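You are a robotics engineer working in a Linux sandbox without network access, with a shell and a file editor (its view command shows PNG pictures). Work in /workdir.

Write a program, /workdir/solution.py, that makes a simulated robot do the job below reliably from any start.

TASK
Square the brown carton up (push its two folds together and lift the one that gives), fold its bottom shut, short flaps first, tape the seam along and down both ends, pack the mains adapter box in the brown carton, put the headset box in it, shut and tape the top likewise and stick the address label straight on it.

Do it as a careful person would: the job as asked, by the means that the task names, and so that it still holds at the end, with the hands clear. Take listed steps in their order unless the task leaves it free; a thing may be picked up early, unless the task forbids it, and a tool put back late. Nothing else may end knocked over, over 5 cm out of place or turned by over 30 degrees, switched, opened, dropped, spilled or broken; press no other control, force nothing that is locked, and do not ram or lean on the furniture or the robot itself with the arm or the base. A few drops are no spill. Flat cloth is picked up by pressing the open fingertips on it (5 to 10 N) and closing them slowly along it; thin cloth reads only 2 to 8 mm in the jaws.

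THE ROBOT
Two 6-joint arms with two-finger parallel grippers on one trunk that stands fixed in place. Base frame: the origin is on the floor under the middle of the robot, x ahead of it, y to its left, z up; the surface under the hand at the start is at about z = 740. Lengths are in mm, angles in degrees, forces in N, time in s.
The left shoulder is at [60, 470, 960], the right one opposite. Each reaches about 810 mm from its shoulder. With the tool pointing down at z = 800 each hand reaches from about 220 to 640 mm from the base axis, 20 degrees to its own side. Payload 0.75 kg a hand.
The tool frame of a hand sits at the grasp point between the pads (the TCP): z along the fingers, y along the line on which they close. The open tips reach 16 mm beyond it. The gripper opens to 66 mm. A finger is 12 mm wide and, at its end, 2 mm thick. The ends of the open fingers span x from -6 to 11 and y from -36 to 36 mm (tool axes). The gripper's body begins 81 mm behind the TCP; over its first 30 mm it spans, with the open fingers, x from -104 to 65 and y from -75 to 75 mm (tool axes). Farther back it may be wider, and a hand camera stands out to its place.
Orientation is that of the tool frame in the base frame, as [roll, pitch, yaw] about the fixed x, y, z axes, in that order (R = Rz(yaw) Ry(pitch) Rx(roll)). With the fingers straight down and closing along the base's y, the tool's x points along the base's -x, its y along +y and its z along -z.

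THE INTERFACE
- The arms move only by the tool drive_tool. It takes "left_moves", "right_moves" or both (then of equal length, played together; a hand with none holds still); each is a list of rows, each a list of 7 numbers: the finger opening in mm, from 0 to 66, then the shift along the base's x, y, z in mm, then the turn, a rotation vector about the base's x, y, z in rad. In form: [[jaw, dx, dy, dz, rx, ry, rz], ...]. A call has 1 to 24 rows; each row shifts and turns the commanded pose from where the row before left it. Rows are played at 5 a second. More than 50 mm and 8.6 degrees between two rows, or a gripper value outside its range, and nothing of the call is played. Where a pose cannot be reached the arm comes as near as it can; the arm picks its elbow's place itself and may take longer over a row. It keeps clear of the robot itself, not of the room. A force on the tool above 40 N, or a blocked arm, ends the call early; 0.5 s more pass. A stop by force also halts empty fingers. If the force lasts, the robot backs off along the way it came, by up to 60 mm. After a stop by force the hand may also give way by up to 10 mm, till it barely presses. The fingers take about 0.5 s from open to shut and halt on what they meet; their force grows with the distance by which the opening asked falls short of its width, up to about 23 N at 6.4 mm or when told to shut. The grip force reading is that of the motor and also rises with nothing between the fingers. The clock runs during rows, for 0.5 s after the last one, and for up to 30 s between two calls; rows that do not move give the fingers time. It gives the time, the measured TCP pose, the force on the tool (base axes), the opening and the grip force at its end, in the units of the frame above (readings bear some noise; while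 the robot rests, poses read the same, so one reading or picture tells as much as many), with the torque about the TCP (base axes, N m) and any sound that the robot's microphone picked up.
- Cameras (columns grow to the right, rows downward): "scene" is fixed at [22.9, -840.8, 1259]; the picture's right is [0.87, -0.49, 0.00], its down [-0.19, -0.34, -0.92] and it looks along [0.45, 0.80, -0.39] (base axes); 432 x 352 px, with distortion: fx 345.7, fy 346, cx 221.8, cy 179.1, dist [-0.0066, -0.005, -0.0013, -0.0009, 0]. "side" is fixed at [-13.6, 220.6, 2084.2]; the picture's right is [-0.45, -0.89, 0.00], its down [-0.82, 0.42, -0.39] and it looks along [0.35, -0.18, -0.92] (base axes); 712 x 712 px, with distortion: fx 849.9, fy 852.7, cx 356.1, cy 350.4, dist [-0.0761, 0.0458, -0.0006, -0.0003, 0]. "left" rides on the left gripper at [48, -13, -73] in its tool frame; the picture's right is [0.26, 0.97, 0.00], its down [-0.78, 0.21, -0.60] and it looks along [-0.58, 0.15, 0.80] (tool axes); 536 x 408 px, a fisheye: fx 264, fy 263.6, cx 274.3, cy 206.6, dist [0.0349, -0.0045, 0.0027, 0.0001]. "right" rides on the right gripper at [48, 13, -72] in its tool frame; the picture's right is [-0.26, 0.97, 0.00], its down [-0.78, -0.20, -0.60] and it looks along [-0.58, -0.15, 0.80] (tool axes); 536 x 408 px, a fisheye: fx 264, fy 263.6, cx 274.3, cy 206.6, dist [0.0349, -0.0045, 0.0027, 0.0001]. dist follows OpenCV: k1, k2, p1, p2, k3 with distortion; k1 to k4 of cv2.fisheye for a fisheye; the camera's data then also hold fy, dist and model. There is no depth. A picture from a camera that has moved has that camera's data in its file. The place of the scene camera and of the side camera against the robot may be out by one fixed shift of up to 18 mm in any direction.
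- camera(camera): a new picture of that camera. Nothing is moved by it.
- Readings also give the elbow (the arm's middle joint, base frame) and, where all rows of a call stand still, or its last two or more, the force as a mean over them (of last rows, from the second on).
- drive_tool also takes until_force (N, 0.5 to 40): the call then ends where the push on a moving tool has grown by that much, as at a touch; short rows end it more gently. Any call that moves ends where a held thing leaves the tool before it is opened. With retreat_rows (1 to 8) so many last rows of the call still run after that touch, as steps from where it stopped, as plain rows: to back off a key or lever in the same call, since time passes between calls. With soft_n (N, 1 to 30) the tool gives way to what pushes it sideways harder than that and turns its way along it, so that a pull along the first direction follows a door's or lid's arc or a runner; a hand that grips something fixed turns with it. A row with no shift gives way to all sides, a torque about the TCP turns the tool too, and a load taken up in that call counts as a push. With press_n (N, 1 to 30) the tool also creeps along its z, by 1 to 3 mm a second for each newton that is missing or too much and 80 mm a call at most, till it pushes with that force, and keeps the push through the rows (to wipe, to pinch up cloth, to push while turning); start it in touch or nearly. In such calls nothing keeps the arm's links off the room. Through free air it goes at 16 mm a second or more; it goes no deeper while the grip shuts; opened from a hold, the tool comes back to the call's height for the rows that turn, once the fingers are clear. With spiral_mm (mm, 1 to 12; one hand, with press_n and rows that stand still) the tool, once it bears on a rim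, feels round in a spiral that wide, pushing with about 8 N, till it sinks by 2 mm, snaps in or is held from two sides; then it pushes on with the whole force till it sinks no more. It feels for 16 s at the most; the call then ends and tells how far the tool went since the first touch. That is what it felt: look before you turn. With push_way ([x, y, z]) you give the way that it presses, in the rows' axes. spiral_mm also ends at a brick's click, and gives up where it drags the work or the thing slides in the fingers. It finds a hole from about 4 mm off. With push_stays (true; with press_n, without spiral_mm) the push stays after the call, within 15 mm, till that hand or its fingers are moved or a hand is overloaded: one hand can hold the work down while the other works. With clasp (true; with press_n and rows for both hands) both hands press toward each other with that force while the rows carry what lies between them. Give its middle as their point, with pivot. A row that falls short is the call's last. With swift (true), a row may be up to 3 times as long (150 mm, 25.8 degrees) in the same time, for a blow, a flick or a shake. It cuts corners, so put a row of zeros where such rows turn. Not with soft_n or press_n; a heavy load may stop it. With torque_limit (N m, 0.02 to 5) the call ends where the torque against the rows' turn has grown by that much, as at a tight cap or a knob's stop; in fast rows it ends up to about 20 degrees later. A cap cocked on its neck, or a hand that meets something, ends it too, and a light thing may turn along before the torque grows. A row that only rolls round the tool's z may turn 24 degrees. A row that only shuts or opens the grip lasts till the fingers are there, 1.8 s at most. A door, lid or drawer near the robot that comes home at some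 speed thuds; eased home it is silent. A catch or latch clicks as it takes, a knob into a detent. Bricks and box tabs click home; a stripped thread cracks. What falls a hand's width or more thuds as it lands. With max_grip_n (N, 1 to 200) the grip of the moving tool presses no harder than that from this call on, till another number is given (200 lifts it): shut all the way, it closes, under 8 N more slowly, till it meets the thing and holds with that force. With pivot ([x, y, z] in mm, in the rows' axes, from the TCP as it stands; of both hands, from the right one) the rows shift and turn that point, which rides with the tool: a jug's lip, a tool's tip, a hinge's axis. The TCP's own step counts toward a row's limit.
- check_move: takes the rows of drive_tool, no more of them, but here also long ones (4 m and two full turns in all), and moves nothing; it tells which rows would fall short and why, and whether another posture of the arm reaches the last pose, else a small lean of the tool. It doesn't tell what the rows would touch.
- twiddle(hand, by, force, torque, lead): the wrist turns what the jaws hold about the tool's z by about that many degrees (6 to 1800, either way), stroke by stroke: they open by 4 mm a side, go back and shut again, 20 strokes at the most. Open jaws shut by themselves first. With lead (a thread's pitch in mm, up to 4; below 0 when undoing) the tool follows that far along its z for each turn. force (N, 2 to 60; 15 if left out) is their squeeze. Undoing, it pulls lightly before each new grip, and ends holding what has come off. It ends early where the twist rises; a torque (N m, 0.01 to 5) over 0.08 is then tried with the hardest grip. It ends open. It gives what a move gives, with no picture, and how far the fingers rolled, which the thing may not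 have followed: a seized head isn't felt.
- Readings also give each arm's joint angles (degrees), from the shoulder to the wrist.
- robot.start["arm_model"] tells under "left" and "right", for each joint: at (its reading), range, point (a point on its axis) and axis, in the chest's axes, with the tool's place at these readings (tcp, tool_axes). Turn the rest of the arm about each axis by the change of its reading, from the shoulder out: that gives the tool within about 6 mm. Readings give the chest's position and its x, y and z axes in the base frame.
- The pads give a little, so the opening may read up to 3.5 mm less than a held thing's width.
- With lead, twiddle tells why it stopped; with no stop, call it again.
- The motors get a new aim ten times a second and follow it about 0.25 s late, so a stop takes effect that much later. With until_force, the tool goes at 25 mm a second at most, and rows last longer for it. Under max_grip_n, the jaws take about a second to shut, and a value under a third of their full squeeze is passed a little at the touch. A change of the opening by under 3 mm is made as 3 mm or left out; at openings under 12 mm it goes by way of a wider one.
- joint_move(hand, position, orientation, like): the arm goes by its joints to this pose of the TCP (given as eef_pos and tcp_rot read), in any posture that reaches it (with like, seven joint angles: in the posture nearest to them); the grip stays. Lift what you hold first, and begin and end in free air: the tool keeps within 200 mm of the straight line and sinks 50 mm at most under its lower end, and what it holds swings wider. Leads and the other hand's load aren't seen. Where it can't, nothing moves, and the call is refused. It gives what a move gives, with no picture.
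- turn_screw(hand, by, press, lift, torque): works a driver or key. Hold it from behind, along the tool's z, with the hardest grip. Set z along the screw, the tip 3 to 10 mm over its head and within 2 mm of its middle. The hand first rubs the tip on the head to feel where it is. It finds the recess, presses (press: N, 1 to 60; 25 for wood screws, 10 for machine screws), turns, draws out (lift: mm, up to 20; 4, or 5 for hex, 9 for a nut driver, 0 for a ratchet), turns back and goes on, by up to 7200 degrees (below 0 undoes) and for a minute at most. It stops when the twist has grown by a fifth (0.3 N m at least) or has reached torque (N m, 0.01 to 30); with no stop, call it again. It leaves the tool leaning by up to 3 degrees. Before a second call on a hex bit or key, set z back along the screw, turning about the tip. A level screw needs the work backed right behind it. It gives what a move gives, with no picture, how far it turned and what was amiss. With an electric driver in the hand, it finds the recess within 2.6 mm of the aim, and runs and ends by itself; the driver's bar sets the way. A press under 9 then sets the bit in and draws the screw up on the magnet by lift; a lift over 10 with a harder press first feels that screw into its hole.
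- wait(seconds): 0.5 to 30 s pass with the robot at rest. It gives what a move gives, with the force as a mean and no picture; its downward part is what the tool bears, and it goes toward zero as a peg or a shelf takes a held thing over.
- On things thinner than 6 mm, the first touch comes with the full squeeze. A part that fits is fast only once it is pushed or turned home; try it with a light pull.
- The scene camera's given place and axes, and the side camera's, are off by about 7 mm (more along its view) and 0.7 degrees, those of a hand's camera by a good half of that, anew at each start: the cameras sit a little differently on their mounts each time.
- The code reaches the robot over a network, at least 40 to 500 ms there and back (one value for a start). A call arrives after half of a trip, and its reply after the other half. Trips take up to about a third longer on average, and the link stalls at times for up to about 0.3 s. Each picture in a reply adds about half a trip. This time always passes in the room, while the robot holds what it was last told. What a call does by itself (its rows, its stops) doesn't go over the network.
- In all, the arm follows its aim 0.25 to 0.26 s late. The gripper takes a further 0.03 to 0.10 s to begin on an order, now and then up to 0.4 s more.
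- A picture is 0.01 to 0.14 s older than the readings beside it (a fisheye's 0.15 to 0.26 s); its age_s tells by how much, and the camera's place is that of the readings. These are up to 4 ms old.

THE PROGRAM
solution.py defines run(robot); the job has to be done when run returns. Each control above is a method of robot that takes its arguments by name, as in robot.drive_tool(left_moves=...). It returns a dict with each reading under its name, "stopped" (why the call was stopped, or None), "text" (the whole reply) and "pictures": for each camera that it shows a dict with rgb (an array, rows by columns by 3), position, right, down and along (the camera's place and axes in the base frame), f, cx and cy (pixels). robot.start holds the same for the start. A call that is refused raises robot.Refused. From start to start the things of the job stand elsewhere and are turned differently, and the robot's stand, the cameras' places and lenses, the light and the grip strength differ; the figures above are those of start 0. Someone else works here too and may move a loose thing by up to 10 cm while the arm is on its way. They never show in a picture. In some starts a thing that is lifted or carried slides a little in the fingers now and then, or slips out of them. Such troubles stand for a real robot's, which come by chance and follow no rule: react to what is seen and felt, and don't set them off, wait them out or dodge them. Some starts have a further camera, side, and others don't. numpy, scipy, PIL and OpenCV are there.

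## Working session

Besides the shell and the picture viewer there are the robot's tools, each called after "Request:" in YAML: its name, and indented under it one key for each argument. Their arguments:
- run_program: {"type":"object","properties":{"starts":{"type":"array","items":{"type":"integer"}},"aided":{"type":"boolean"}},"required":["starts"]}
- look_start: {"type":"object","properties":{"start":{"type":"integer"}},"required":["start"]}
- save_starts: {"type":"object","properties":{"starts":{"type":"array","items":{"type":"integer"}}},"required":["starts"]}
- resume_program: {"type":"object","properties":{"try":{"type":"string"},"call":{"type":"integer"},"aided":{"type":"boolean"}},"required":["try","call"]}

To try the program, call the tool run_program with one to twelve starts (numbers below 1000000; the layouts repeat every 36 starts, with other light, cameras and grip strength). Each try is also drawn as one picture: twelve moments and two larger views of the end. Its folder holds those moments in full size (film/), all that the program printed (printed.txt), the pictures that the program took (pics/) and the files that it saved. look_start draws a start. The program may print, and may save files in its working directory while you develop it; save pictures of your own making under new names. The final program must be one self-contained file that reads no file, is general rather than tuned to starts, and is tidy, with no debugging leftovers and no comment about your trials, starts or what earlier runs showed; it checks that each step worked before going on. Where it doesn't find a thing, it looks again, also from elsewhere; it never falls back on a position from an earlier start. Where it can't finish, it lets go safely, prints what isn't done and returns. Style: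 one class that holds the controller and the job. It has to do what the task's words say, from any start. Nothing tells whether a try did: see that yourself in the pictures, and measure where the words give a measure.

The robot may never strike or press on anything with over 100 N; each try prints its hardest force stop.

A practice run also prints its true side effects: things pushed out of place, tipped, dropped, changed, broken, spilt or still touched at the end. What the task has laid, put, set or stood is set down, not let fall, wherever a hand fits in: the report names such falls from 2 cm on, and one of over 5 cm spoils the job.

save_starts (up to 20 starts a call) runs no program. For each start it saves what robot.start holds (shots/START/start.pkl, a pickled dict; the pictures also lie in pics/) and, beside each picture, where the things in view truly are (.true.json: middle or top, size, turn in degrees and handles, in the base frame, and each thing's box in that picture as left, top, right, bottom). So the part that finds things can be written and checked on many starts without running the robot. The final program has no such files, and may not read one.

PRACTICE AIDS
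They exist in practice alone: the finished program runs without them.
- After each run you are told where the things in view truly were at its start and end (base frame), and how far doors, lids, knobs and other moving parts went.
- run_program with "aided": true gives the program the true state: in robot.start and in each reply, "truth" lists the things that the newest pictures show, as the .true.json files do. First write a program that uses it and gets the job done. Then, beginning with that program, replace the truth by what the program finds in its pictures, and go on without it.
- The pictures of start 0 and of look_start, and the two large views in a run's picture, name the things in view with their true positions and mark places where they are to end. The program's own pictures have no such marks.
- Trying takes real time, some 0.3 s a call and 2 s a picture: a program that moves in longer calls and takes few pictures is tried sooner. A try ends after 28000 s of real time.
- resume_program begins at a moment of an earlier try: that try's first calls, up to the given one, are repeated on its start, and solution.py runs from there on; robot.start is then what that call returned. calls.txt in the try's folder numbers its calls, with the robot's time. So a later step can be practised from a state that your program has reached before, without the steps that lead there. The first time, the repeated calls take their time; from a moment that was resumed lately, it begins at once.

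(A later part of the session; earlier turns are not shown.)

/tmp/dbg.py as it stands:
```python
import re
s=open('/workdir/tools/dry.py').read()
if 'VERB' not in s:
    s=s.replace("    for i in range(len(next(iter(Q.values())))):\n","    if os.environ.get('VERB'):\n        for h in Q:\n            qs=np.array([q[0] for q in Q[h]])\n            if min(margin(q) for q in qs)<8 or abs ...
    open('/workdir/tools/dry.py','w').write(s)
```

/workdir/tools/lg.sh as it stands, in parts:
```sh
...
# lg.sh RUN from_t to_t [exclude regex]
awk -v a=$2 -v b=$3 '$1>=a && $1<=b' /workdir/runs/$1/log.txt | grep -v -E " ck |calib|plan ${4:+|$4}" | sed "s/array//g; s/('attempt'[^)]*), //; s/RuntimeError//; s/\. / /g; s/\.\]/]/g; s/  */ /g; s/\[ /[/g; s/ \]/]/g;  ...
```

```bash
cd /workdir; sed -n 1,14p src/main.py; sed -n 82,436p src/main.py
```

```text
"""Erect, pack, tape and label the brown carton with two arms and the cameras on their hands.

Lengths are in mm, angles in degrees and forces in N, in the base frame unless said otherwise.
A place is (x, y, yaw). The carton's own frame has a along its seam (from the left hand's end to
the right hand's), b across it (away from the robot) and z up from the hinges of its upper flaps.
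"""
import itertools
import math

import cv2
import numpy as np
from scipy.spatial import KDTree
from scipy.spatial.transform import Rotation

EYE, NOUGHT = np.eye(3), np.zeros(3)
X, Y, Z = EYE
HANDS = ("left", "right")
SIDE = {"left": -1, "right": 1}

# The arms: geometry, joint ranges and how far the soft joints give (degrees per N m).
SHOULDER = {"left": vec(60, 470, 960), "right": vec(60, -470, 960)}
UPPER_ARM, FOREARM, TOOL, REACH = 305.94, 300, 199.7, 599
LOWEST, HIGHEST = vec(-175, -104, 2, -175, -105, -175), vec(175, 70, 178, 175, 126, 175)
COMPLIANCE = vec(0.6, 0.4, 0.35, 0.7, 0.7, 2.5)

# The hand, in its tool frame.
TIP, CORNER = vec(5, 0, 16), vec(8.7, 0, 16)
FINGER = np.array([(x, y, z) for xs, y, z in (((-1, 11), 2, 16), ((-8, 14), 7, 0), ((-16, 18), 13, -20),
                                              ((-32, -5, 22), 24, -52)) for x in xs], float)
FINGER_END = np.vstack([grid((-1, 8.7), (33, 34.1), (16,)), grid((-7.6, 16.8), (33, 46.9), (-20,))])
BODY = np.vstack([grid((-36, 22), range(-75, 76, 30), (-81, -111)), grid((-104, -70), (-22, 22), (-88, -125)),
                  grid((65,), (-26, 0, 26), (-70, -98)), grid((-28, 28), (-28, 28), (-150, -215))])

# Pictures are redrawn as by a pinhole camera; WOBBLE is how far a camera may be from where it is reckoned.
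PICTURE, FOCAL, CENTRE = (720, 520), 240, vec(360, 260)
WOBBLE = vec(2.5, 2.5, 2.5, 0.35, 0.35, 0.35)

# Planning: the cells of the table's map, the room to keep from things, and the cost of parking a box.
XS, YS = np.arange(100, 900, 10), np.arange(-800, 560, 10)
ROOM, PARKING = 18, 4

# The things. The carton's upper hinges are at SLEEVE while it stands on open flaps, else at UPRIGHT.
TABLE, SLEEVE, UPRIGHT = 740, 916, 842
CARTON, ADAPTER, HEADSET, LABEL, GUN = "carton", "mains adapter box", "headset box", "address label", "tape gun"
BOXES = {ADAPTER: ("teal", vec(100, 54, 36)), HEADSET: ("pink", vec(85, 52, 32))}
LABEL_Z, GUN_Z, GUN_WEIGHT = 815, 769, 4.3
ROLLER, NOSE = vec(141, -51, 0), vec(153, -14, -29)
GUN_PARTS = [grid((-152, -25), (-26, -7), (-15, 15)), disc(35, 10, 35, 24.5)]
GUN_BODY = np.vstack([disc(35, 10, 53, -27, 27)[::3], grid((100, 153), (-63, -20), (-29, 29))])
# Room that each thing takes: middle, half sizes, corner radius and height, in its own frame.
SOLIDS = {ADAPTER: [(0, 0, 50, 27, 0, 36)], HEADSET: [(0, 0, 42.5, 26, 0, 32)],
          LABEL: [(26, 0, 59, 60, 0, 75), (0, 0, 57, 38, 0, 77)],
          GUN: [(-88, -16, 66, 11, 0, 46), (35, 10, 0, 0, 53, 60), (110, -35, 43, 28, 0, 58)]}


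class Packer:
    """The controller and the job."""

    def __init__(self, robot):
        self.robot = robot
        self.reading = robot.start
        self.heard = ""
        self.offset = {hand: np.zeros(6) for hand in HANDS}
        self.goal, self.aim, self.sent, self.push, self.drift, self.lens, self.mount, self.tint = ({} for _ in range(8))
        self.jaw, self.held = dict.fromkeys(HANDS, 66.0), dict.fromkeys(HANDS)
        for hand in HANDS:
            self.resync(hand)
            self.set_up_camera(hand)
        self.trial = None
        self.things, self.plan = {}, {}
        self.edge, self.bare, self.backdrop = None, None, None
        self.top, self.carton, self.along, self.across = None, None, X, Y
        self.grip = None

    # ---------------------------------------------------------------- kinematics

    @staticmethod
    def links(hand, q):
        """The tool's position and axes, and each joint's axis and a point on it."""
        side, shoulder = SIDE[hand], SHOULDER[hand]
        base = rot(Z, side * q[0])
        elbow = shoulder + base @ rot(Y, q[1]) @ vec(60, 0, 300)
        fore = base @ rot(Y, q[1] + q[2])
        wrist = elbow + FOREARM * fore[:, 2]
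        rolled = fore @ rot(Z, side * q[3])
        axes = rolled @ rot(Y, q[4]) @ rot(Z, side * q[5])
        joints = np.array([side * Z, base[:, 1], base[:, 1], side * fore[:, 2], rolled[:, 1], side * axes[:, 2]])
        return wrist + TOOL * axes[:, 2], axes, joints, np.array([shoulder, shoulder, elbow, wrist, wrist, wrist])

    def tool(self, hand, q=None):
        """The tool's position and axes at these joint angles, or where it is aimed."""
        return self.links(hand, self.aim[hand] if q is None else q)[:2]

    def joints(self, hand):
        return np.delete(vec(*self.reading[hand + "_joint angles"]), 2) + self.offset[hand]

    def fingertip(self, hand):
        position, axes = self.tool(hand, self.joints(hand))
        return position + axes @ TIP

    def gap(self, hand):
        return self.reading[hand + "_finger_gap"]

    def margin(self, hand, q):
        read = q - self.offset[hand]
        return min((read - LOWEST).min(), (HIGHEST - read).min())

    def solve(self, hand, point, axes, part, like=None):
        """Joint angles that bring a part of the tool to a point, and by how much the tool had to lean for it."""
        side, outward, lever = SIDE[hand], point - SHOULDER[hand], part + TOOL * Z
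        for slack in range(26):
            leant = rot(cross(axes @ lever, outward), slack) @ axes if slack else axes
            wrist = outward - leant @ lever
            far = norm(wrist)
            if not 100 < far < REACH:
                continue
            turn, rise = np.degrees([math.atan2(wrist[1], wrist[0]), math.acos(wrist[2] / far)])
            upper = math.degrees(math.acos((UPPER_ARM ** 2 + far ** 2 - FOREARM ** 2) / (2 * UPPER_ARM * far)))
            lower = math.degrees(math.acos((FOREARM ** 2 + far ** 2 - UPPER_ARM ** 2) / (2 * FOREARM * far)))
            m = (rot(Z, turn) @ rot(Y, rise + lower)).T @ leant
            postures = [np.r_[side * turn, rise - upper - 11.31, upper + lower + 11.31, np.degrees(
                [side * math.atan2(s * m[1, 2], s * m[0, 2]), s * math.acos(max(-1, min(1, m[2, 2]))),
                 side * math.atan2(s * m[2, 1], -s * m[2, 0])])] for s in ((1,) if like is None else (1, -1))]
            q = postures[0] if like is None else min(postures, key=lambda p: np.abs(p - like).sum())
            if self.margin(hand, q) > 1:
                return q, slack
        raise RuntimeError(f"the {hand} arm cannot reach {point.round()}")

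    def command(self, hand, q, push):
        """The pose to command so that the soft joints come to q against weight, friction and a push."""
        position, axes, joints, points = self.links(hand, q)

        def torques(point, force):
            return (np.cross(point - points, force) * joints).sum(1) / 1000

        weight = sum(torques(point, -10 * mass * Z) * (np.arange(6) <= last) for mass, point, last in
                     ((1.0, points[2], 1), (0.6, points[3], 2), (0.9, points[3] + 80 * axes[:, 2], 5)))
        bend = COMPLIANCE * (torques(position, push[:3]) + joints @ push[3:])
        friction = vec(0.32, 0.2, 0.28, 0.15, 0.15, 0.33) + abs(weight) * vec(0, 0.058, 0.055, 0, 0, 0)
        sag = -weight * vec(0, 0.13, 0.12, 0.6, 0.6, 0)
        if hand == "right" and self.grip is not None:
            load = COMPLIANCE * torques(position + axes @ vec(52, 0, 45), GUN_WEIGHT * Z)
            sag, friction = sag + load, friction + 0.15 * abs(load)
        change = q - self.aim[hand] + 0.3 * (bend - COMPLIANCE * (
            torques(position, self.push[hand][:3]) + joints @ self.push[hand][3:]))
        self.drift[hand] = np.clip(self.drift[hand] + change / 0.1, -1, 1)
        self.aim[hand], self.push[hand] = q, push
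        return self.tool(hand, q - self.offset[hand] + bend + sag + friction * self.drift[hand])

    # ---------------------------------------------------------------- moving

    @staticmethod
    def pose(point, axes, jaw, force=NOUGHT, part=TIP):
        """A waypoint that brings a part of the tool to a point and pushes there with a force."""
        return point, axes, part, jaw, force

    def shifted(self, hand, shift, jaw=None):
        point, axes, part, opening, _ = self.goal[hand]
        return point + shift, axes, part, opening if jaw is None else jaw, NOUGHT

    def lag(self, hand):
        """The way from where the hand's working part is to where it is aimed."""
        if self.trial is not None:
            return NOUGHT
        position, axes = self.tool(hand, self.joints(hand))
        return self.goal[hand][0] - position - axes @ self.goal[hand][2]

    def note(self, reply):
        self.reading = reply
        self.heard += reply.get("heard") or ""

    def resync(self, hand):
        self.aim[hand], self.push[hand], self.drift[hand] = self.joints(hand), np.zeros(6), np.zeros(6)
        self.sent[hand] = self.tool(hand, self.aim[hand] - self.offset[hand])
        self.goal[hand] = self.pose(*self.tool(hand), self.jaw[hand], part=NOUGHT)

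    def anchor(self, hand, waypoint):
        """Go to a pose in free air by an absolute move, from which later rows are counted."""
        position, axes = self.sent[hand] = self.command(hand, self.solve(hand, *waypoint[:3], self.aim[hand])[0], np.zeros(6))
        self.goal[hand], read = waypoint, self.aim[hand] - self.offset[hand]
        self.note(self.robot.joint_move(
            hand=hand, position=position.tolist(), like=np.insert(read, 2, 0).tolist(),
            orientation=Rotation.from_matrix(axes).as_euler("xyz", degrees=True).tolist()))

    def play(self, paths, **options):
        """Drive the hands through lists of (joint angles, jaw, push)."""
        for first in range(0, max(map(len, paths.values())), 24):
            rows = {hand + "_moves": [self.row(hand, *point) for point in path[first:first + 24]]
                    for hand, path in paths.items()}
            self.note(self.robot.drive_tool(**rows, **options))
            trouble = self.reading["stopped"] or next((key for key in self.reading if "out of reach" in key), None)
            if trouble:
                for hand in HANDS:
                    self.resync(hand)
                    if hand in paths and "left the tool" in trouble:
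                        self.held[hand] = None
                raise RuntimeError(f"a move was cut short ({trouble})")

    def row(self, hand, q, jaw, push):
        position, axes = self.command(hand, q, push)
        was_position, was_axes = self.sent[hand]
        shift, turn = position - was_position, rotvec(axes @ was_axes.T)
        shift, turn = unit(shift) * min(norm(shift), 49.5), unit(turn) * min(norm(turn), 0.149)
        self.sent[hand] = was_position + shift, Rotation.from_rotvec(turn).as_matrix() @ was_axes
        self.jaw[hand] = jaw
        return [float(jaw), *shift.tolist(), *turn.tolist()]

    def move(self, left=None, right=None, step=30, turn=6, **options):
        """Move one hand or both along straight lines through waypoints, by about step mm a row."""
        routes = {hand: route if isinstance(route, list) else [route]
                  for hand, route in zip(HANDS, (left, right)) if route is not None}
        if self.trial is not None:
            for hand, route in routes.items():
                for waypoint in route:
                    self.imagine(hand, waypoint, self.aim[hand])
            return
        last = {hand: self.goal[hand] for hand in routes}
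        paths = {hand: [(self.aim[hand],)] for hand in routes}
        for goals in zip(*routes.values()):
            legs = {hand: (last[hand], goal, rotvec(goal[1] @ last[hand][1].T)) for hand, goal in zip(routes, goals)}
            count = math.ceil(max(max(norm(b[0] - b[1] @ b[2] - a[0] + a[1] @ a[2]) / step, norm(b[4] - a[4]) / 2.5,
                                      math.degrees(norm(spin)) / turn, 1) for a, b, spin in legs.values()) - 1e-6)
            for hand, (a, b, spin) in legs.items():
                for t in np.arange(1, count + 1) / count:
                    point, part, force = (a[i] + t * (b[i] - a[i]) for i in (0, 2, 4))
                    axes = rot(spin, t * math.degrees(norm(spin))) @ a[1]
                    q = self.solve(hand, point, axes, part, paths[hand][-1][0])[0]
                    self.expect(np.abs(q - paths[hand][-1][0]).max() < 60, f"the {hand} wrist would whirl round")
                    paths[hand].append((q, b[3], np.r_[force, cross(axes @ part, force) / 1000]))
                last[hand] = b
        self.goal.update(last)
        self.play({hand: path[1:] for hand, path in paths.items()}, **options)

    def both(self, waypoint, stages, **options):
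        """Move both hands through waypoint(hand, *stage) for each stage."""
        self.move(*([waypoint(hand, *stage) for stage in stages] for hand in HANDS), **options)

    def ease(self, *hands):
        """Aim pressing hands at where they have come to, so that they push with their force and no more."""
        self.move(**{hand: (self.goal[hand][0] - self.lag(hand), *self.goal[hand][1:]) for hand in hands})

    def swing(self, left=None, right=None):
        """Go by the joints through free air, arching over what stands in the way."""
        goals = {hand: goal for hand, goal in zip(HANDS, (left, right)) if goal is not None}
        if self.trial is not None:
            for hand, goal in goals.items():
                self.imagine(hand, goal, None)
            return
        curves = {hand: self.arch(hand, self.solve(hand, *goal[:3])[0]) for hand, goal in goals.items()}
        count = 1
        for hand, curve in curves.items():
            qs = np.array([curve(t) for t in np.linspace(0, 1, 13)])
            poses = [self.tool(hand, q) for q in qs]
            count = max(count, 12 * np.abs(np.diff(qs, axis=0)).max() / 9, *(
                12 * max(norm(b[0] - a[0]) / 34, norm(rotvec(b[1] @ a[1].T)) / 0.12) for a, b in zip(poses, poses[1:])))
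        times = np.arange(1, math.ceil(count) + 1) / math.ceil(count)
        self.goal.update(goals)
        self.play({hand: [(curve(t), goals[hand][3], np.zeros(6)) for t in times] for hand, curve in curves.items()})

    def arch(self, hand, goal):
        start = self.aim[hand]

        def curve(height):
            return lambda t: start + t * (goal - start) - vec(0, height * sin(180 * t), 0, 0, 0, 0)

        def cost(height):
            points = np.vstack([self.hand_points(hand, curve(height)(t), 66) for t in np.linspace(0.1, 0.9, 9)])
            return 0.3 * height + sum(max(0, 30 - room) for room in self.clearances(points, True).values())

        return curve(min(range(0, 25, 4), key=cost))

    def settle(self):
        self.note(self.robot.wait(seconds=0.5))

    def rest_pose(self, hand):
        return self.pose(vec(300, -300 * SIDE[hand], 1040), frame(-Z, -heading(45 * SIDE[hand])), 66)

    @staticmethod
    def expect(condition, trouble):
        if not condition:
            raise RuntimeError(trouble)

    # ---------------------------------------------------------------- planning

    def hand_points(self, hand, q, jaw):
        position, axes = self.tool(hand, q)
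        finger = FINGER + Y * jaw / 2
        points = [BODY, finger, finger * vec(1, -1, 1)]
        if hand == "right" and self.grip is not None:
            points.append((GUN_BODY - self.grip[0]) @ self.grip[1])
        return position + np.vstack(points) @ axes.T

    def clearances(self, points, with_carton=False):
        """How far a cloud of points keeps from each thing, the robot's stand and the leaflet."""
        solids = {name: (place, SOLIDS[name]) for name, place in self.things.items()}
        solids["stand"] = vec(0, 0, 0), [(0, 0, 182, 700, 0, 88), (60, 470, 0, 0, 130, 260), (60, -470, 0, 0, 130, 260)]
        if with_carton and self.carton is not None:
            corners = (np.vstack([part for _, part in self.carton_shape(self.carton)]) - self.at(0, 0, 0))
            halves = np.abs(corners @ self.along).max(), np.abs(corners @ self.across).max()
            solids[CARTON] = self.carton, [(0, 0, *halves, 0, corners[:, 2].max() + self.at(0, 0, 0)[2] - TABLE)]
        room = {}
        for name, (place, parts) in solids.items():
            local = (points - vec(place[0], place[1], TABLE)) @ rot(Z, place[2])
            room[name] = math.inf
            for u, v, half_u, half_v, radius, height in parts:
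                out = np.abs(local[:, :2] - (u, v)) - (half_u, half_v)
                aside = np.hypot(*np.maximum(out, 0).T) + np.minimum(out.max(1), 0) - radius
                above = local[:, 2] - height
                apart = np.hypot(np.maximum(aside, 0), np.maximum(above, 0)) + np.minimum(np.maximum(aside, above), 0)
                room[name] = min(room[name], apart.min())
        if self.backdrop is not None:
            foot = np.interp(points[:, 1], YS, self.backdrop)
            room["leaflet"] = np.maximum(foot + 0.33 * (points[:, 2] - TABLE) - points[:, 0], points[:, 2] - 1010).min()
        return room

    def imagine(self, hand, waypoint, like):
        q, slack = self.solve(hand, *waypoint[:3], like)
        self.aim[hand], self.goal[hand] = q, waypoint
        strain = slack + max(0, 6 - self.margin(hand, q)) + 0.7 * max(0, 11 - abs(q[4]))
        self.expect(strain < self.trial["limit"] and (like is None or np.abs(q - like).max() < 120), "too awkward")
        self.trial["strain"] = max(self.trial["strain"], strain)
        self.trial["points"].append(self.hand_points(hand, q, waypoint[3]))

    def rehearse(self, motion, limit=math.inf, ignore=(), with_carton=False, beside=None, parking=math.inf):
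        """Go through a motion in thought: how awkward and cramped it is, and the room that it takes.
        It may be done beside the open carton at a place. A box in the way costs no more than parking it."""
        kept = dict(vars(self), aim=dict(self.aim), goal=dict(self.goal), held=dict(self.held))
        try:
            if beside is not None:
                self.assume(np.r_[beside, 90, -15, 0, -15, 0], UPRIGHT)
            self.trial = trial = {"strain": 0, "cost": 0, "limit": limit, "points": []}
            motion()
            points = np.vstack(trial["points"])
            return trial["strain"] + trial["cost"] + sum(
                min(max(0, (3 if name == "stand" else ROOM) - room), parking if name in BOXES else math.inf)
                for name, room in self.clearances(points, with_carton).items() if name not in ignore), points
        except RuntimeError:
            return math.inf, None
        finally:
            vars(self).update(kept)

    def choose(self, options, motion, dislike=lambda option: 0, **rehearsal):
        """The option with which a motion goes best, what that costs and the room that it takes."""
        best = None, math.inf, None
        for disliked, option in sorted(((dislike(option), option) for option in options), key=lambda pair: pair[0]):
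            if disliked >= best[1]:
                break
            cost, points = self.rehearse(lambda: motion(option), best[1] - disliked, **rehearsal)
            if cost + disliked < best[1]:
                best = option, cost + disliked, points
        self.expect(best[0] is not None, "there is no way within the arms' reach")
        return best

    def assume(self, carton, top):
        """Take the carton to be at (x, y, yaw, skew and its near, right, far and left flaps' angles)."""
        self.top = top
        self.carton = None if carton is None else np.r_[carton, np.zeros(8 - len(carton))]
        if carton is not None:
            self.along, self.across = heading(carton[2]), heading(carton[2] + 90)
        if self.trial is not None:
            blend = np.linspace(0, 1, 9)[:, None, None]
            edges = np.vstack([(part[:4] * blend + part[4:] * (1 - blend)).reshape(-1, 3)
                               for _, part in self.carton_shape(self.carton)])
            edges = edges[edges[:, 0] > 190]
            self.trial["points"] += [edges, edges[::3] + (edges.mean(0) - edges[::3]) * (0.5, 0.5, 0)]

    def at(self, a, b, z):
        return vec(*self.carton[:2], (self.top or TABLE) + z) + a * self.along + b * self.across
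```

```bash
cd /workdir; sed -n 972,1170p src/main.py; cat tools/dbg.py
```

```text
        self.assume(np.r_[to[:2], to[2] + 3, 88, now[4], 56, now[6], 56], self.top)

    def on_long_flap(self, side, a, fold, radius):
        """A point on the far (side 1) or near (side -1) long flap."""
        return self.at(a, side * (75 - radius * sin(fold) + 2 * cos(fold)), 3 + radius * cos(fold) + 2 * sin(fold))

    def pinch_long_flap(self, side, fold, jaw, roll, down=0, back=0):
        tilt = 42 if self.top == SLEEVE and side > 0 else 28
        axes = rot(self.along, side * roll) @ frame(lean(self.along, tilt), -self.along)
        return self.pose(self.on_long_flap(side, -84, fold, 52), axes, jaw, -down * Z, TIP + 2 * side * Y + back * Z)

    def fold_long_flaps(self):
        """The left hand bends each long flap over in a pinch, while the right keeps down first the short flaps
        and then the far one. The left hand ends astride the seam and holds them all shut."""
        def over_short_flaps(z, jaw, a, back=0):
            axes = rot(Z, -4) @ rot(self.along, 16) @ frame(lean(-self.along, 34), -self.across)
            return self.pose(self.at(-a, 4, z), axes, jaw, part=TIP + Y * (jaw / 2 + 1) + back * Z)

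        def on_far_flap(fold, up=0, force=0):
            return self.pose(self.on_long_flap(1, 50, fold, 50) + up * Z, frame(lean(-self.along, 20), -self.along), 0,
                             -force * Z)

        def on_near_flap(fold, up=0, force=0):
            point = self.on_long_flap(-1, -50, fold, 64 - fold / 5) - self.at(0, 0, 0)
            return self.astride_seam(-50, point[2] + up, force, b=point @ self.across + 29)

        def pinch(side, *stages, step=8):
            self.move([self.pinch_long_flap(side, *stage) for stage in stages], step=step)

        def take(side):
            self.swing(self.pinch_long_flap(side, self.carton[5 + side], 36, max(self.carton[5 + side], 0), 0, 80))
            self.glance(["left"], long=4)
            fold = self.carton[5 + side]
            pinch(side, *((fold, jaw, max(fold, 0), 0, back) for jaw, back in [(36, 60), (36, 0)] + [(0, 0)] * 4), step=15)
            self.expect(self.trial or self.gap("left") > 0.8, "a long flap is not between the fingers")

        def bend(side, *folds):
            pinch(side, *((fold, 0, min(fold + 4, 58), 1.5 + fold / 15) for fold in folds if fold > self.carton[5 + side]))
            self.expect(self.trial or (self.lag("left")[2] > -11 and self.gap("left") < 8), "a long flap is jammed")

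        near, far = self.carton[4:8:2]
        pinched = far < 38
        if pinched:
            take(1)
            if max(near, far) < 25:
                self.swing(right=over_short_flaps(110, 64, 52))
                self.move(right=over_short_flaps(50, 64, 60))
                self.move(right=[over_short_flaps(z, 64, a) for z, a in ((25, 59), (0, 55), (-23, 48))], step=8)
                bend(1, 10, 26, 42)
                self.move(right=[over_short_flaps(-8, 50, 20, 8), over_short_flaps(5, 50, 10, 80)], step=15)
                self.move(right=over_short_flaps(30, 50, -60, 120))
            else:
                bend(1, 10, 26, 42)
            bend(1, 54, 65)
            far = 65
        self.swing(right=on_far_flap(far, 80))
        self.move(right=on_far_flap(far, 25))
        self.move(right=[on_far_flap(far, 2), on_far_flap(far, 2, 5)], step=8)
        if pinched:
            pinch(1, (65, 14, 58), (65, 14, 58), (65, 14, 58, 0, 25), (65, 14, 58, 0, 70), step=12)
        self.move(right=[on_far_flap((far + 90) / 2, 1, 7), on_far_flap(90, 0, 8)], step=8)
        self.expect(self.lag("right")[2] > -9, "the far flap does not go down")
        self.assume(np.r_[self.carton[:5], 90, 90, 90], self.top)
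        if near < 28:
            take(-1)
            bend(-1, 10, 26, 42, 54, 68)
            pinch(-1, (50, 0, 50), (35, 0, 35), (35, 20, 35), (35, 20, 35), (35, 20, 35, 0, 70), step=12)
            self.assume(np.r_[self.carton[:4], 34, 90, 90, 90], self.top)
        self.swing(on_near_flap(self.carton[4], 70))
        self.glance(["left"], long=6)
        near = min(self.carton[4], 90)
        self.move(on_near_flap(near, 20))
        self.move([on_near_flap(near + share * (90 - near), 1, 10 * share ** 0.3) for share in (0, 0.25, 0.5, 0.75, 1)], step=8)
        self.expect(norm(self.lag("left")) < 20 and self.lag("left")[2] > -9, "the near flap does not go down")
        self.ease("left")
        self.assume(np.r_[self.carton[:3], np.full(5, 90)], self.top)
        self.move(right=self.shifted("right", 30 * Z))
        self.move(right=self.shifted("right", 60 * self.along - 60 * self.across + 20 * Z))

    def astride_seam(self, a, z, force=0, b=0):
        return self.pose(self.at(a, b, z), frame(lean(self.along, 45), -self.along), 56, -force * Z)

    # ---------------------------------------------------------------- tape

    @staticmethod
    def gun_grip(pitch, u=-40, depth=0):
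        """The TCP in the gun's frame, and the tool's axes in it."""
        return vec(u, -16.5, -depth), frame(vec(sin(pitch), 0, -cos(pitch)), X)

    def at_gun(self, twist, jaw, up=0, tip=0, tilt=0):
        """The right hand on the handle of the gun, which is tipped up about its nose."""
        place = self.things[GUN]
        point, axes = self.gun_grip(8, -38, 5)
        gun, nose = rot(Z, place[2]), placed(NOSE, place, GUN_Z)
        point = nose + rot(gun[:, 1], tip) @ gun @ (point - NOSE) + up * Z
        return self.pose(point, rot(gun[:, 1], -tilt) @ rot(Z, twist) @ gun @ axes, jaw, part=NOUGHT)

    def gun_twist(self):
        def motion(twist):
            self.swing(right=self.at_gun(twist, 50, 130))
            self.move(right=[self.at_gun(twist, 0), self.at_gun(twist, 0, 0, 36, 9), self.at_gun(twist, 0, 130, 36, 9)])

        return self.choose(range(-16, 17, 4), motion, lambda twist: abs(twist) / 6, ignore=[GUN])[0]

    def take_gun(self):
        """Grip the handle lightly and tip the gun up till its tail lies against the hand, then grip hard."""
        home = self.things[GUN]
        self.close_in(GUN, "right", lambda: self.at_gun(self.gun_twist(), 66, 130))
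        twist = self.gun_twist()
        self.move(right=self.at_gun(twist, 50, 40))
        self.move(right=self.at_gun(twist, 50), step=10)
        self.move(right=[self.at_gun(twist, 0)] * 7, max_grip_n=18)
        self.expect(12 < self.gap("right") < 30, "the gun's handle is not between the fingers")
        self.move(right=[self.at_gun(twist, 0, 0, 0.8 * arc, arc ** 2 / 225) for arc in range(5, 46, 5)], step=8)
        self.move(right=[self.at_gun(twist, 0, 0, 36, 9)] * 4, max_grip_n=200)
        self.grip, self.held["right"] = self.gun_grip(51), GUN
        self.move(right=self.shifted("right", 30 * Z), step=8)
        self.move(right=self.shifted("right", 100 * Z))
        if norm(home[:2] - self.things[GUN][:2]) < 30:
            self.things[GUN] = home

    def measure_grip(self):
        """See how the gun really lies in the fingers."""
        def grip(values):
            point, axes = self.gun_grip(*values[:3])
            return point, rot(X, values[3]) @ rot(Z, values[4]) @ axes

        def shape(values):
            point, axes = grip(values)
            return [("blue", (part - point) @ axes) for part in GUN_PARTS]

        values, agree, share = self.fit(self.snap("right"), shape, vec(49, -46, 8, 0, 0), vec(6, 10, 5, 1, 0.7),
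                                        (50, 36, 24, 14, 8, 5, 4), lambda view, _: self.mount["right"], 0.2)
        self.expect(agree > 15 and share > 0.35, "the gun does not lie in the hand as it should")
        self.grip = grip(values)

    def put_gun_back(self):
        twist = self.gun_twist()
        self.swing(right=self.at_gun(twist, 0, 110, 45))
        self.move(right=self.at_gun(twist, 0, 10, 45), step=15)
        self.move(right=[self.at_gun(twist, 0, 0, tip) for tip in range(40, -1, -5)], step=8)
        self.grip = self.held["right"] = None
        self.move(right=[self.at_gun(twist, jaw) for jaw in (0, 50, 50, 50)])
        self.move(right=self.at_gun(twist, 50, 160))

    def roller(self, a, z, pitch, forward=0, down=0, b=6):
        """The gun's roller at a point of the seam, pressing along it and down, the gun pitched over it."""
        nose = cos(pitch) * self.along - sin(pitch) * Z
        gun = np.array([nose, cross(nose, self.across), -self.across]).T
        arm, force = gun @ (ROLLER - self.grip[0]), forward * self.along - down * Z
        axes = rot(self.across, cross(arm, force) @ self.across / 250) @ gun @ self.grip[1]
        return self.pose(self.at(a, b, z), axes, 0, force, axes.T @ arm)

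    def tape_motion(self):
        """Roll up the right end, along the seam and down the left end, feeling for each, and tear the tape off."""
        miss = np.zeros(2)

        def roll(*stages, step):
            route, (*hold, force) = [self.roller(a + miss[0], z + miss[1], *rest) for a, z, *rest in stages], self.goal["left"]
            self.move([(*hold, force[2] * Z - waypoint[4] * (0.5, 0.5, 0)) for waypoint in route], route, step=step)

        def feel(axis, *stages):
            for repeat in range(3):
                roll(*(stages[-1:] * 2 if repeat else stages), step=8)
                lag = self.lag("right") @ (self.along, Z)[axis]
                miss[axis] -= np.clip(lag, -10, 10)
                if abs(lag) < 5:
                    return
            raise RuntimeError("the roller does not meet the carton")

        def from_afar(a, b, z, force=0):
            axes = frame(lean(rot(Z, -58) @ self.along, 48), -Z) @ rot(Z, 295)
            return self.pose(self.at(a, b, z), axes, 0, -force * Z)

        low, pitch = (-80, 30) if self.top == SLEEVE else (-74, 33)
        roll((150, -58, 112), step=30)
        feel(0, (125, -58, 112), (125, -58, 112, -10))
        roll((124, -2, 112, -10), (124, 12, 110, -3), (124, 32, 105), (94, 32, 98), step=6)
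        feel(1, (94, 17, 96), (94, 16, 96, 0, 10))
        roll((min(102, 102 + self.lag("right") @ self.along), 16, 97, 0, 10), step=6)
        feel(1, (50, 15, 85, 0, 10))
        self.move([self.shifted("left", NOUGHT), self.shifted("left", 20 * Z), self.astride_seam(-70, 60, b=30)])
        self.swing(from_afar(-30, 53, 50))
        self.move([from_afar(-30, 53, 6), from_afar(-30, 53, 6, 9)], step=10)
        miss[0] = min(miss[0], 0)
        feel(1, (-30, 15, 68, 0, 10), (-85, 15, 47, 0, 10, 8))
        roll((-106, 15, 40, 0, 10, 9), (-110, 15, 35, 0, 3, 9), (-138, 16, 30, 0, 0, 9), (-138, -8, 30, 0, 0, 9), step=6)
        self.move([from_afar(-30, 53, 6), from_afar(-30, 53, 22), from_afar(12, 12, 22), from_afar(12, 12, 6),
                   from_afar(12, 12, 6, 11)], step=12)
        feel(0, (-125, -8, 30, 0, 0, 9), (-125, -8, 30, 10, 0, 9))
        roll((-124, low, pitch, 10, 0, 9), step=6)
        roll((-130, low, pitch + 1), (-150, -60, 45), (-170, -20, 60), (-185, 40, 75), step=12)
        self.move([from_afar(12, 12, 6), from_afar(12, 12, 28)])
        self.move(self.shifted("left", vec(65, 180, 55)))
        roll((-100, 110, 85), step=30)

    # ---------------------------------------------------------------- turning over and packing

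    def carry_motion(self, to):
"""dev subclass: logs pictures+truth, checkpoints, watchdog"""
import sys,os,pickle,time,glob,threading,traceback; sys.path.insert(0,'/workdir/src')
import main; from main import *
np.set_printoptions(precision=1,suppress=True,linewidth=200)
def watchdog(limit):
    def end(): print('WATCHDOG'); sys.stdout.flush(); os._exit(3)
    t=threading.Timer(limit,end); t.daemon=True; t.start()
class Spy:
    def __init__(s,robot,owner): s._r=robot; s._o=owner; s.start=robot.start; s.Refused=robot.Refused
    def __getattr__(s,n):
        def call(**k):
            r=getattr(s._r,n)(**k); s._o.calls+=1
            for t in r.get('truth') or []: s._o.T[t['name'].replace('brown carton ','').replace('brown ','')]=dict(t,t=r.get('time_s',s._o.reading['time_s']))
            return r
        return call
class Dbg(Packer):
    def __init__(s,robot,limit=900,load=None):
        watchdog(limit); s.T={}; s.calls=0; s.n=0; s.log=open('log.txt','w',buffering=1)
        if load is None: pickle.dump(robot.start,open('start.pkl','wb')); super().__init__(Spy(robot,s))
        else: s.restore(robot,load)
    def restore(s,robot,load):
        s.__dict__.update(pickle.load(open(glob.glob('/workdir/runs/%s/ck_%s.pkl'%load)[0],'rb'))); s.robot=Spy(robot,s); s.reading=robot.start
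    def ck(s,name):
        pickle.dump({k:v for k,v in s.__dict__.items() if k not in('robot','reading','log','trace','pics')},open('ck_%s.pkl'%name,'wb')); s.say('ck',name,'call',s.calls)
    def say(s,*a): print('%4.0f'%s.reading['time_s'],*a,file=s.log)
    def develop(s,hand,rgb,read):
        v=super().develop(hand,rgb,read); s.n+=1; v['n']=s.n
        pickle.dump(dict(hand=hand,rgb=cv2.imencode('.png',np.ascontiguousarray(rgb))[1],read=read,T=dict(s.T),t=s.reading['time_s'],by=[f.name for f in traceback.extract_stack() if f.filename.endswith('main.py')],
            state={k:getattr(s,k) for k in('offset','mount','tint','top','carton','things','grip')}),open('v%03d.pkl'%s.n,'wb'))
        return v
    # ---- truth logging
    G=(np.eye(2),np.zeros(2),0.)
    def mine(s,p): R,t,dy=s.G; return np.r_[R@vec(*p[:2])+t,p[2]+dy]
    def true_carton(s):
        T=s.T; c=(vec(*T['carton']['centre'])+vec(*T['back wall']['centre']))/2
        return s.mine(np.r_[c[:2],T['carton']['yaw']]),c[2]
    def flaps(s): return ' '.join('%s%.0f'%(''.join(w[0] for w in k.split()[:2]),v['now']) for k,v in sorted(s.T.items(),key=lambda kv:kv[0].split()[1:]+[kv[0]]) if 'now' in v and ('flap' in k or k=='left wall') and abs(v['now'])>2.5)
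    def shot(s,tag,cams=('scene',)):
        if s.trial is not None: return
        for c in cams:
            if c in s.robot.start["pictures"] or c!="side": cv2.imwrite('s%03d_%s_%s.jpg'%(s.calls,tag,c),s.robot.camera(camera=c)['pictures'][c]['rgb'][...,::-1])
        try: c,z=s.true_carton(); s.say(' .',tag,c,'z%.0f'%z,'tilt',s.T['carton']['tilt'],s.flaps(),s.heard[-60:]); s.heard=''
        except KeyError: s.say(' .',tag)
    def calibrate(s,views):
        super().calibrate(views)
        if 'back wall' in s.T:
            c=s.true_carton()[0]; dy=wrap(s.carton[2]-c[2],180); R=rot(Z,dy)[:2,:2]; s.G=(R,s.carton[:2]-R@c[:2],dy); s.say('calib',s.offset,'gauge',s.G[1],'%.1f'%dy)
    def look_at_carton(s,*a,**k):
        try: return super().look_at_carton(*a,**k)
        finally:
            try: c,z=s.true_carton(); e=s.carton[:3]-c; e[2]=wrap(e[2],180); s.say('look',s.carton.round(),'err',e,'z%.0f'%z,s.flaps(),'fit',s.lastfit)
            except KeyError: s.say('look',s.carton.round(),'fit',s.lastfit)
    def fit(s,*a,**k): r=super().fit(*a,**k); s.lastfit=(r[1],round(r[2],2)); return r
    def find(s,name,*a,**k):
        p=super().find(name,*a,**k); t=s.T.get('blue tape gun' if name==GUN else name)
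        e=None if p is None or t is None else p-s.mine(vec(*t['centre'][:2],t['yaw']+90*(name==LABEL)))
        if e is not None: e[2]=wrap(e[2],180)
        s.say('find',name,p,'err',e,s.lastfit); return p
    def inspect_tape(s):
        r=super().inspect_tape(); s.say('tape',*[''.join('?' if x!=x else str(int(np.clip(x*20+.5,0,9))) for x in a) for a in r],s.flaps(),s.lastfit); return r
    def make_plan(s): t=time.process_time(); r=super().make_plan(); s.say('plan',s.plan,'edge',s.edge,'cpu %.0f'%(time.process_time()-t)); return r
    def measure_grip(s):
        try: super().measure_grip()
        finally:
            p,R=s.grip; s.say('grip',p,'beta %.1f'%math.degrees(math.asin(R[0,2])),'y',R[:,1].round(2).tolist(),s.lastfit)
    trace=(); pics=('scene',)
    def play(s,paths,**k):
        try: super().play(paths,**k)
        finally:
            st=[f for f in traceback.extract_stack() if f.filename.endswith('main.py')]; w=[f for f in st if f.name in s.trace]
            if w:
                loc=lambda v:np.array([v@s.along,v@s.across,v[2]]).round().astype(int)
                def one(h):
                    p,R=s.tool(h); return '%s tip%s lag%s F%s g%.1f'%(h[0],loc(s.fingertip(h)-s.at(0,0,0)),loc(p+R@TIP-s.fingertip(h)),loc(vec(*s.reading[h+'_ft_force'])),s.gap(h))
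                line=' | '.join(map(one,paths)); heard=s.heard[-30:]; s.heard=''
                if w[-1].name in s.pics:
                    cv2.imwrite('s%03d_L%d.jpg'%(s.calls,w[-1].lineno),s.robot.camera(camera='scene')['pictures']['scene']['rgb'][...,::-1])
                    try: e=-s.err(s.carton); line+=' C%s %s'%(np.r_[loc(np.r_[e[:2],0])[:2],round(e[2])].astype(int),s.flaps())
                    except TypeError: pass
                s.say('  L%d'%w[-1].lineno,line,heard)
    adopt=True
    def err(s,carton):
        try: e=carton[:3]-s.true_carton()[0]; e[2]=wrap(e[2],180); return e
        except KeyError: return None
    def glance(s,hands=HANDS,**k):
        if s.trial is not None: return
        was=s.carton; who=traceback.extract_stack()[-2].name
        try: super().glance(hands,**k); ok=''
        except RuntimeError:
            ok='REJECT'
            if s.adopt: raise
        finally: s.say('glance',who,s.lastcarton[0].round(),'err',s.err(s.lastcarton[0]),'was',s.err(was),s.lastcarton[1:],s.flaps())
        if not s.adopt and not(who=='take' and was[6]>80) and norm(was[:2]-s.carton[:2])<15: s.assume(was,s.top)
    def fit_carton(s,*a,**k): r=super().fit_carton(*a,**k); s.lastcarton=(r[0],r[1],round(r[2],2)); s.lastfit=s.lastcarton[1:]; return r
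    def lag(s,hand):
        l=super().lag(hand)
        if s.trial is None and not s.trace: s.say('  lag',hand,vec(l@s.along,l@s.across,l[2]),'at',((s.goal[hand][0]-s.at(0,0,0))@rot(Z,s.carton[2])).round(),s.heard[-30:]); s.heard=''
        return l
    def is_packed(s,name): r=super().is_packed(name); t=s.T.get(name,{}); s.say('packed',name,r,((vec(*t['centre'])-s.at(0,0,0))@rot(Z,s.carton[2])).round() if t else '',t.get('yaw'),t.get('tilt')); return r
    def plan_opening(s,**k): r=super().plan_opening(**k); s.say('opening',s.plan['opening'],{k[:5]:round(v) for k,v in s.clearances(r).items() if v<25}); return r
    def park_motion(s,n,p):
        if s.trial is None: s.say('park',n,p)
        super().park_motion(n,p)
    def attempt(s,name,step):
        try: step()
        except Exception as e:
            s.say('FAIL',name,repr(e),[(f.name,f.lineno) for f in traceback.extract_tb(e.__traceback__) if f.filename.endswith('main.py')],'call',s.calls); print('FAIL',name,repr(e)[:120]); s.shot('fail',('scene','side'))
            s.fails=getattr(s,'fails',0)+1
            if s.fails>=s.most or not isinstance(e,(RuntimeError,s.robot.Refused)): raise StopIteration
            return False
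        names=[n for n,_ in Packer.steps(s)]
        if name in names: s.ck(str(names.index(name)))
        return True
    def steps(s): return super().steps()[s.span]
    def go(s,first=0,last=99,most=4):
        s.span=slice(first,last+1); s.most=most; s.fails=0
        try: s.run()
        except StopIteration: print('given up')
        import resource; s.say('end cpu %.0f'%time.process_time(),'MB',resource.getrusage(0).ru_maxrss//1000)
def hook(name):
    def f(s,*a,**k):
        r=getattr(Packer,name)(s,*a,**k); s.shot(name); return r
    setattr(Dbg,name,f)
for name in'drag_motion push_folds stand_motion fold_long_flaps take_gun tape_motion take_box pull_label'.split(): hook(name)
```

```bash
cd /workdir; for s in 107 74 72 93 103; do echo "== $s"; grep -B7 "FAIL" runs/089_start$s/log.txt | head -18 | sed "s/array//g; s/('attempt'[^)]*), //; s/RuntimeError//; s/\. / /g; s/\.\]/]/g; s/  */ /g; s/\[ /[/g; s/ \]/]/g; s/, ('move'.*)\]/]/; s/bb90 fb90 lb90 rb90/B/" | cut -c1-230 | head -9; done
```

```text
== 107
 290 L1046 l tip[-57 -6 4] lag[1 0 -1] F[6 -4 15] g56.2 C[1 1 1] B lw89 
 292 L1048 r tip[60 26 34] lag[1 0 1] F[-1 2 -4] g0.0 C[1 1 1] B lw89 
 293 L1049 r tip[122 -34 53] lag[-2 0 2] F[4 9 0] g0.0 C[1 1 1] B lw88 
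 293 fold_long_flaps [329.8 -97.5 -39.2] z866 tilt 90 B lw88 
 301 look [333 -96 -40 88 87 90 88 90] err [3.2 1.2 -0.4] z866 B lw88 fit (214, 0.92)
 310 L1079 r tip[217 -275 -38] lag[0 0 1] F[0 1 3] g65.9 
 312 find tape gun [353.5 -423.5 8.9] err [-0.6 1.6 0.1] (90, 0.96)
 312 FAIL shut and tape the bottom ('the right wrist would whirl round') [('shut_and_tape', 1483), ('take_gun', 1081)] call 180
--
== 74
 344 L1089 r tip[400 -382 76] lag[-2 0 -4] F[0 -1 -9] g22.0 
 344 take_gun [337.9 -98.2 -37.3] z866 tilt 90 B ft3 lw92 
 354 grip [-44.1 -16.5 -10.3] beta 49.6 y [-0.0, -1.0, 0.0] (69, 0.82)
 356 L1147 l tip[-55 -5 5] lag[-2 5 -1] F[-1 0 16] g55.4 | r tip[246 22 90] lag[0 0 -3] F[-1 -1 -2] g22.0 C[-2 1 0] B lw92 
 359 L1148 l tip[-48 5 4] lag[-9 -5 0] F[-3 2 14] g55.4 | r tip[206 24 87] lag[13 -1 0] F[-2 -7 -5] g23.2 C[-17 0 0] bb89 fb90 lb90 rb90 lw92 
 360 L1148 l tip[-48 5 5] lag[-9 -5 0] F[-2 2 15] g55.4 | r tip[192 24 85] lag[17 -1 2] F[12 9 -4] g23.4 C[-33 -1 1] bb89 fb90 lb90 rb90 lw92 
 362 L1148 l tip[-48 5 5] lag[-9 -5 0] F[-2 2 15] g55.4 | r tip[181 24 86] lag[18 -1 1] F[13 8 -4] g23.4 C[-43 -1 1] bb89 fb90 lb90 rb90 lw92 
 362 FAIL shut and tape the bottom ('the roller does not meet the carton') [('shut_and_tape', 1486), ('tape_motion', 1148), ('feel', 1140)] call 211
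--
== 72
 323 L1157 l tip[-29 54 4] lag[-1 -1 2] F[1 0 17] g0.0 | r tip[-191 24 139] lag[6 1 14] F[-10 9 5] g21.8 C[0 -4 0] B lw90 
 324 L1157 l tip[-29 54 4] lag[-1 -1 2] F[-1 -1 18] g0.0 | r tip[-191 24 139] lag[6 1 4] F[-9 11 8] g21.8 C[0 -4 0] B lw90 
 330 L1158 l tip[-29 54 4] lag[-1 -1 2] F[-1 1 16] g0.0 | r tip[-275 18 100] lag[0 0 -14] F[-9 7 -2] g21.8 C[1 -5 0] B lw90 
 334 L1159 l tip[12 11 4] lag[0 1 2] F[3 1 20] g0.0 C[0 -4 0] B lw90 
 336 L1161 l tip[12 11 4] lag[0 1 2] F[8 0 20] g0.0 | r tip[-244 30 90] lag[-18 -6 -4] F[6 -7 -4] g22.4 C[1 -5 0] B lw90 
 337 L1161 l tip[12 11 4] lag[0 1 2] F[7 1 20] g0.0 | r tip[-234 33 90] lag[-18 -7 -5] F[-22 14 -4] g23.0 C[1 -5 0] B lw90 
 338 L1161 l tip[12 11 4] lag[0 1 2] F[7 0 20] g0.0 | r tip[-225 32 89] lag[-17 -5 -4] F[-21 13 -3] g23.8 C[1 -5 0] B lw90 
 338 FAIL shut and tape the bottom ('the roller does not meet the carton') [('shut_and_tape', 1486), ('tape_motion', 1161), ('feel', 1140)] call 227
--
== 93
 366 L1152 l tip[-51 -15 6] lag[-1 5 -1] F[-1 0 20] g56.3 | r tip[74 24 190] lag[-3 1 0] F[2 4 10] g22.0 C[1 -5 0] B ft3 lw90 rip, rip
 368 L1153 l tip[-70 31 57] lag[0 -1 3] F[6 -5 -1] g56.3 C[1 -5 0] B ft3 lw90 
 371 L1154 l tip[-30 54 47] lag[0 -1 3] F[-8 1 0] g0.0 C[1 -5 0] B ft3 lw90 
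 374 L1155 l tip[-29 53 4] lag[-1 0 2] F[2 1 19] g0.0 C[1 -5 0] B ft3 lw90 
 382 L1157 l tip[-29 54 4] lag[-1 -1 2] F[1 1 18] g0.0 | r tip[-177 27 154] lag[0 0 10] F[7 -6 1] g22.7 C[1 -5 0] B ft3 lw90 rip, rip
 384 L1157 l tip[-29 54 4] lag[-1 -1 2] F[-1 0 19] g0.0 | r tip[-180 25 137] lag[4 2 18] F[0 3 2] g21.8 C[1 -5 0] B ft3 lw90 snap
 386 L1157 l tip[-29 53 4] lag[-1 0 2] F[0 -1 17] g0.0 | r tip[-182 28 133] lag[5 -1 12] F[-5 7 7] g22.0 C[1 -6 0] B ft3 lw90 
 386 FAIL shut and tape the bottom ('the roller does not meet the carton') [('shut_and_tape', 1486), ('tape_motion', 1157), ('feel', 1140)] call 218
--
== 103
 303 L1089 r tip[325 -156 77] lag[-1 -2 -5] F[0 0 -9] g21.9 
 303 take_gun [459.9 -108.6 -46.7] z866 tilt 90 B ft3 lw92 
 312 grip [-45 -16.5 -10.4] beta 49.6 y [-0.0, -1.0, 0.01] (57, 0.79)
 314 L1147 l tip[-51 -15 6] lag[-4 4 -2] F[-6 2 18] g55.3 | r tip[249 22 91] lag[-3 1 -3] F[-11 -13 -7] g21.9 C[0 -1 -1] B ft3 lw92 
 316 L1148 l tip[-51 -16 5] lag[-4 5 -1] F[-17 1 16] g55.3 | r tip[214 23 91] lag[5 0 -3] F[-1 -9 -8] g24.9 C[0 -1 -1] B ft4 lw92 
 318 L1148 l tip[-51 -16 5] lag[-4 5 -1] F[-16 2 16] g55.3 | r tip[209 21 91] lag[3 2 -2] F[19 15 -2] g26.0 C[0 -1 -1] B ft4 lw92 
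 319 L1148 l tip[-51 -16 5] lag[-4 5 -1] F[-15 0 16] g55.3 | r tip[203 21 91] lag[3 2 -3] F[19 14 -2] g27.2 C[0 -1 -1] B ft4 lw92 
 319 FAIL shut and tape the bottom ('the roller does not meet the carton') [('shut_and_tape', 1486), ('tape_motion', 1148), ('feel', 1140)] call 199
--
```

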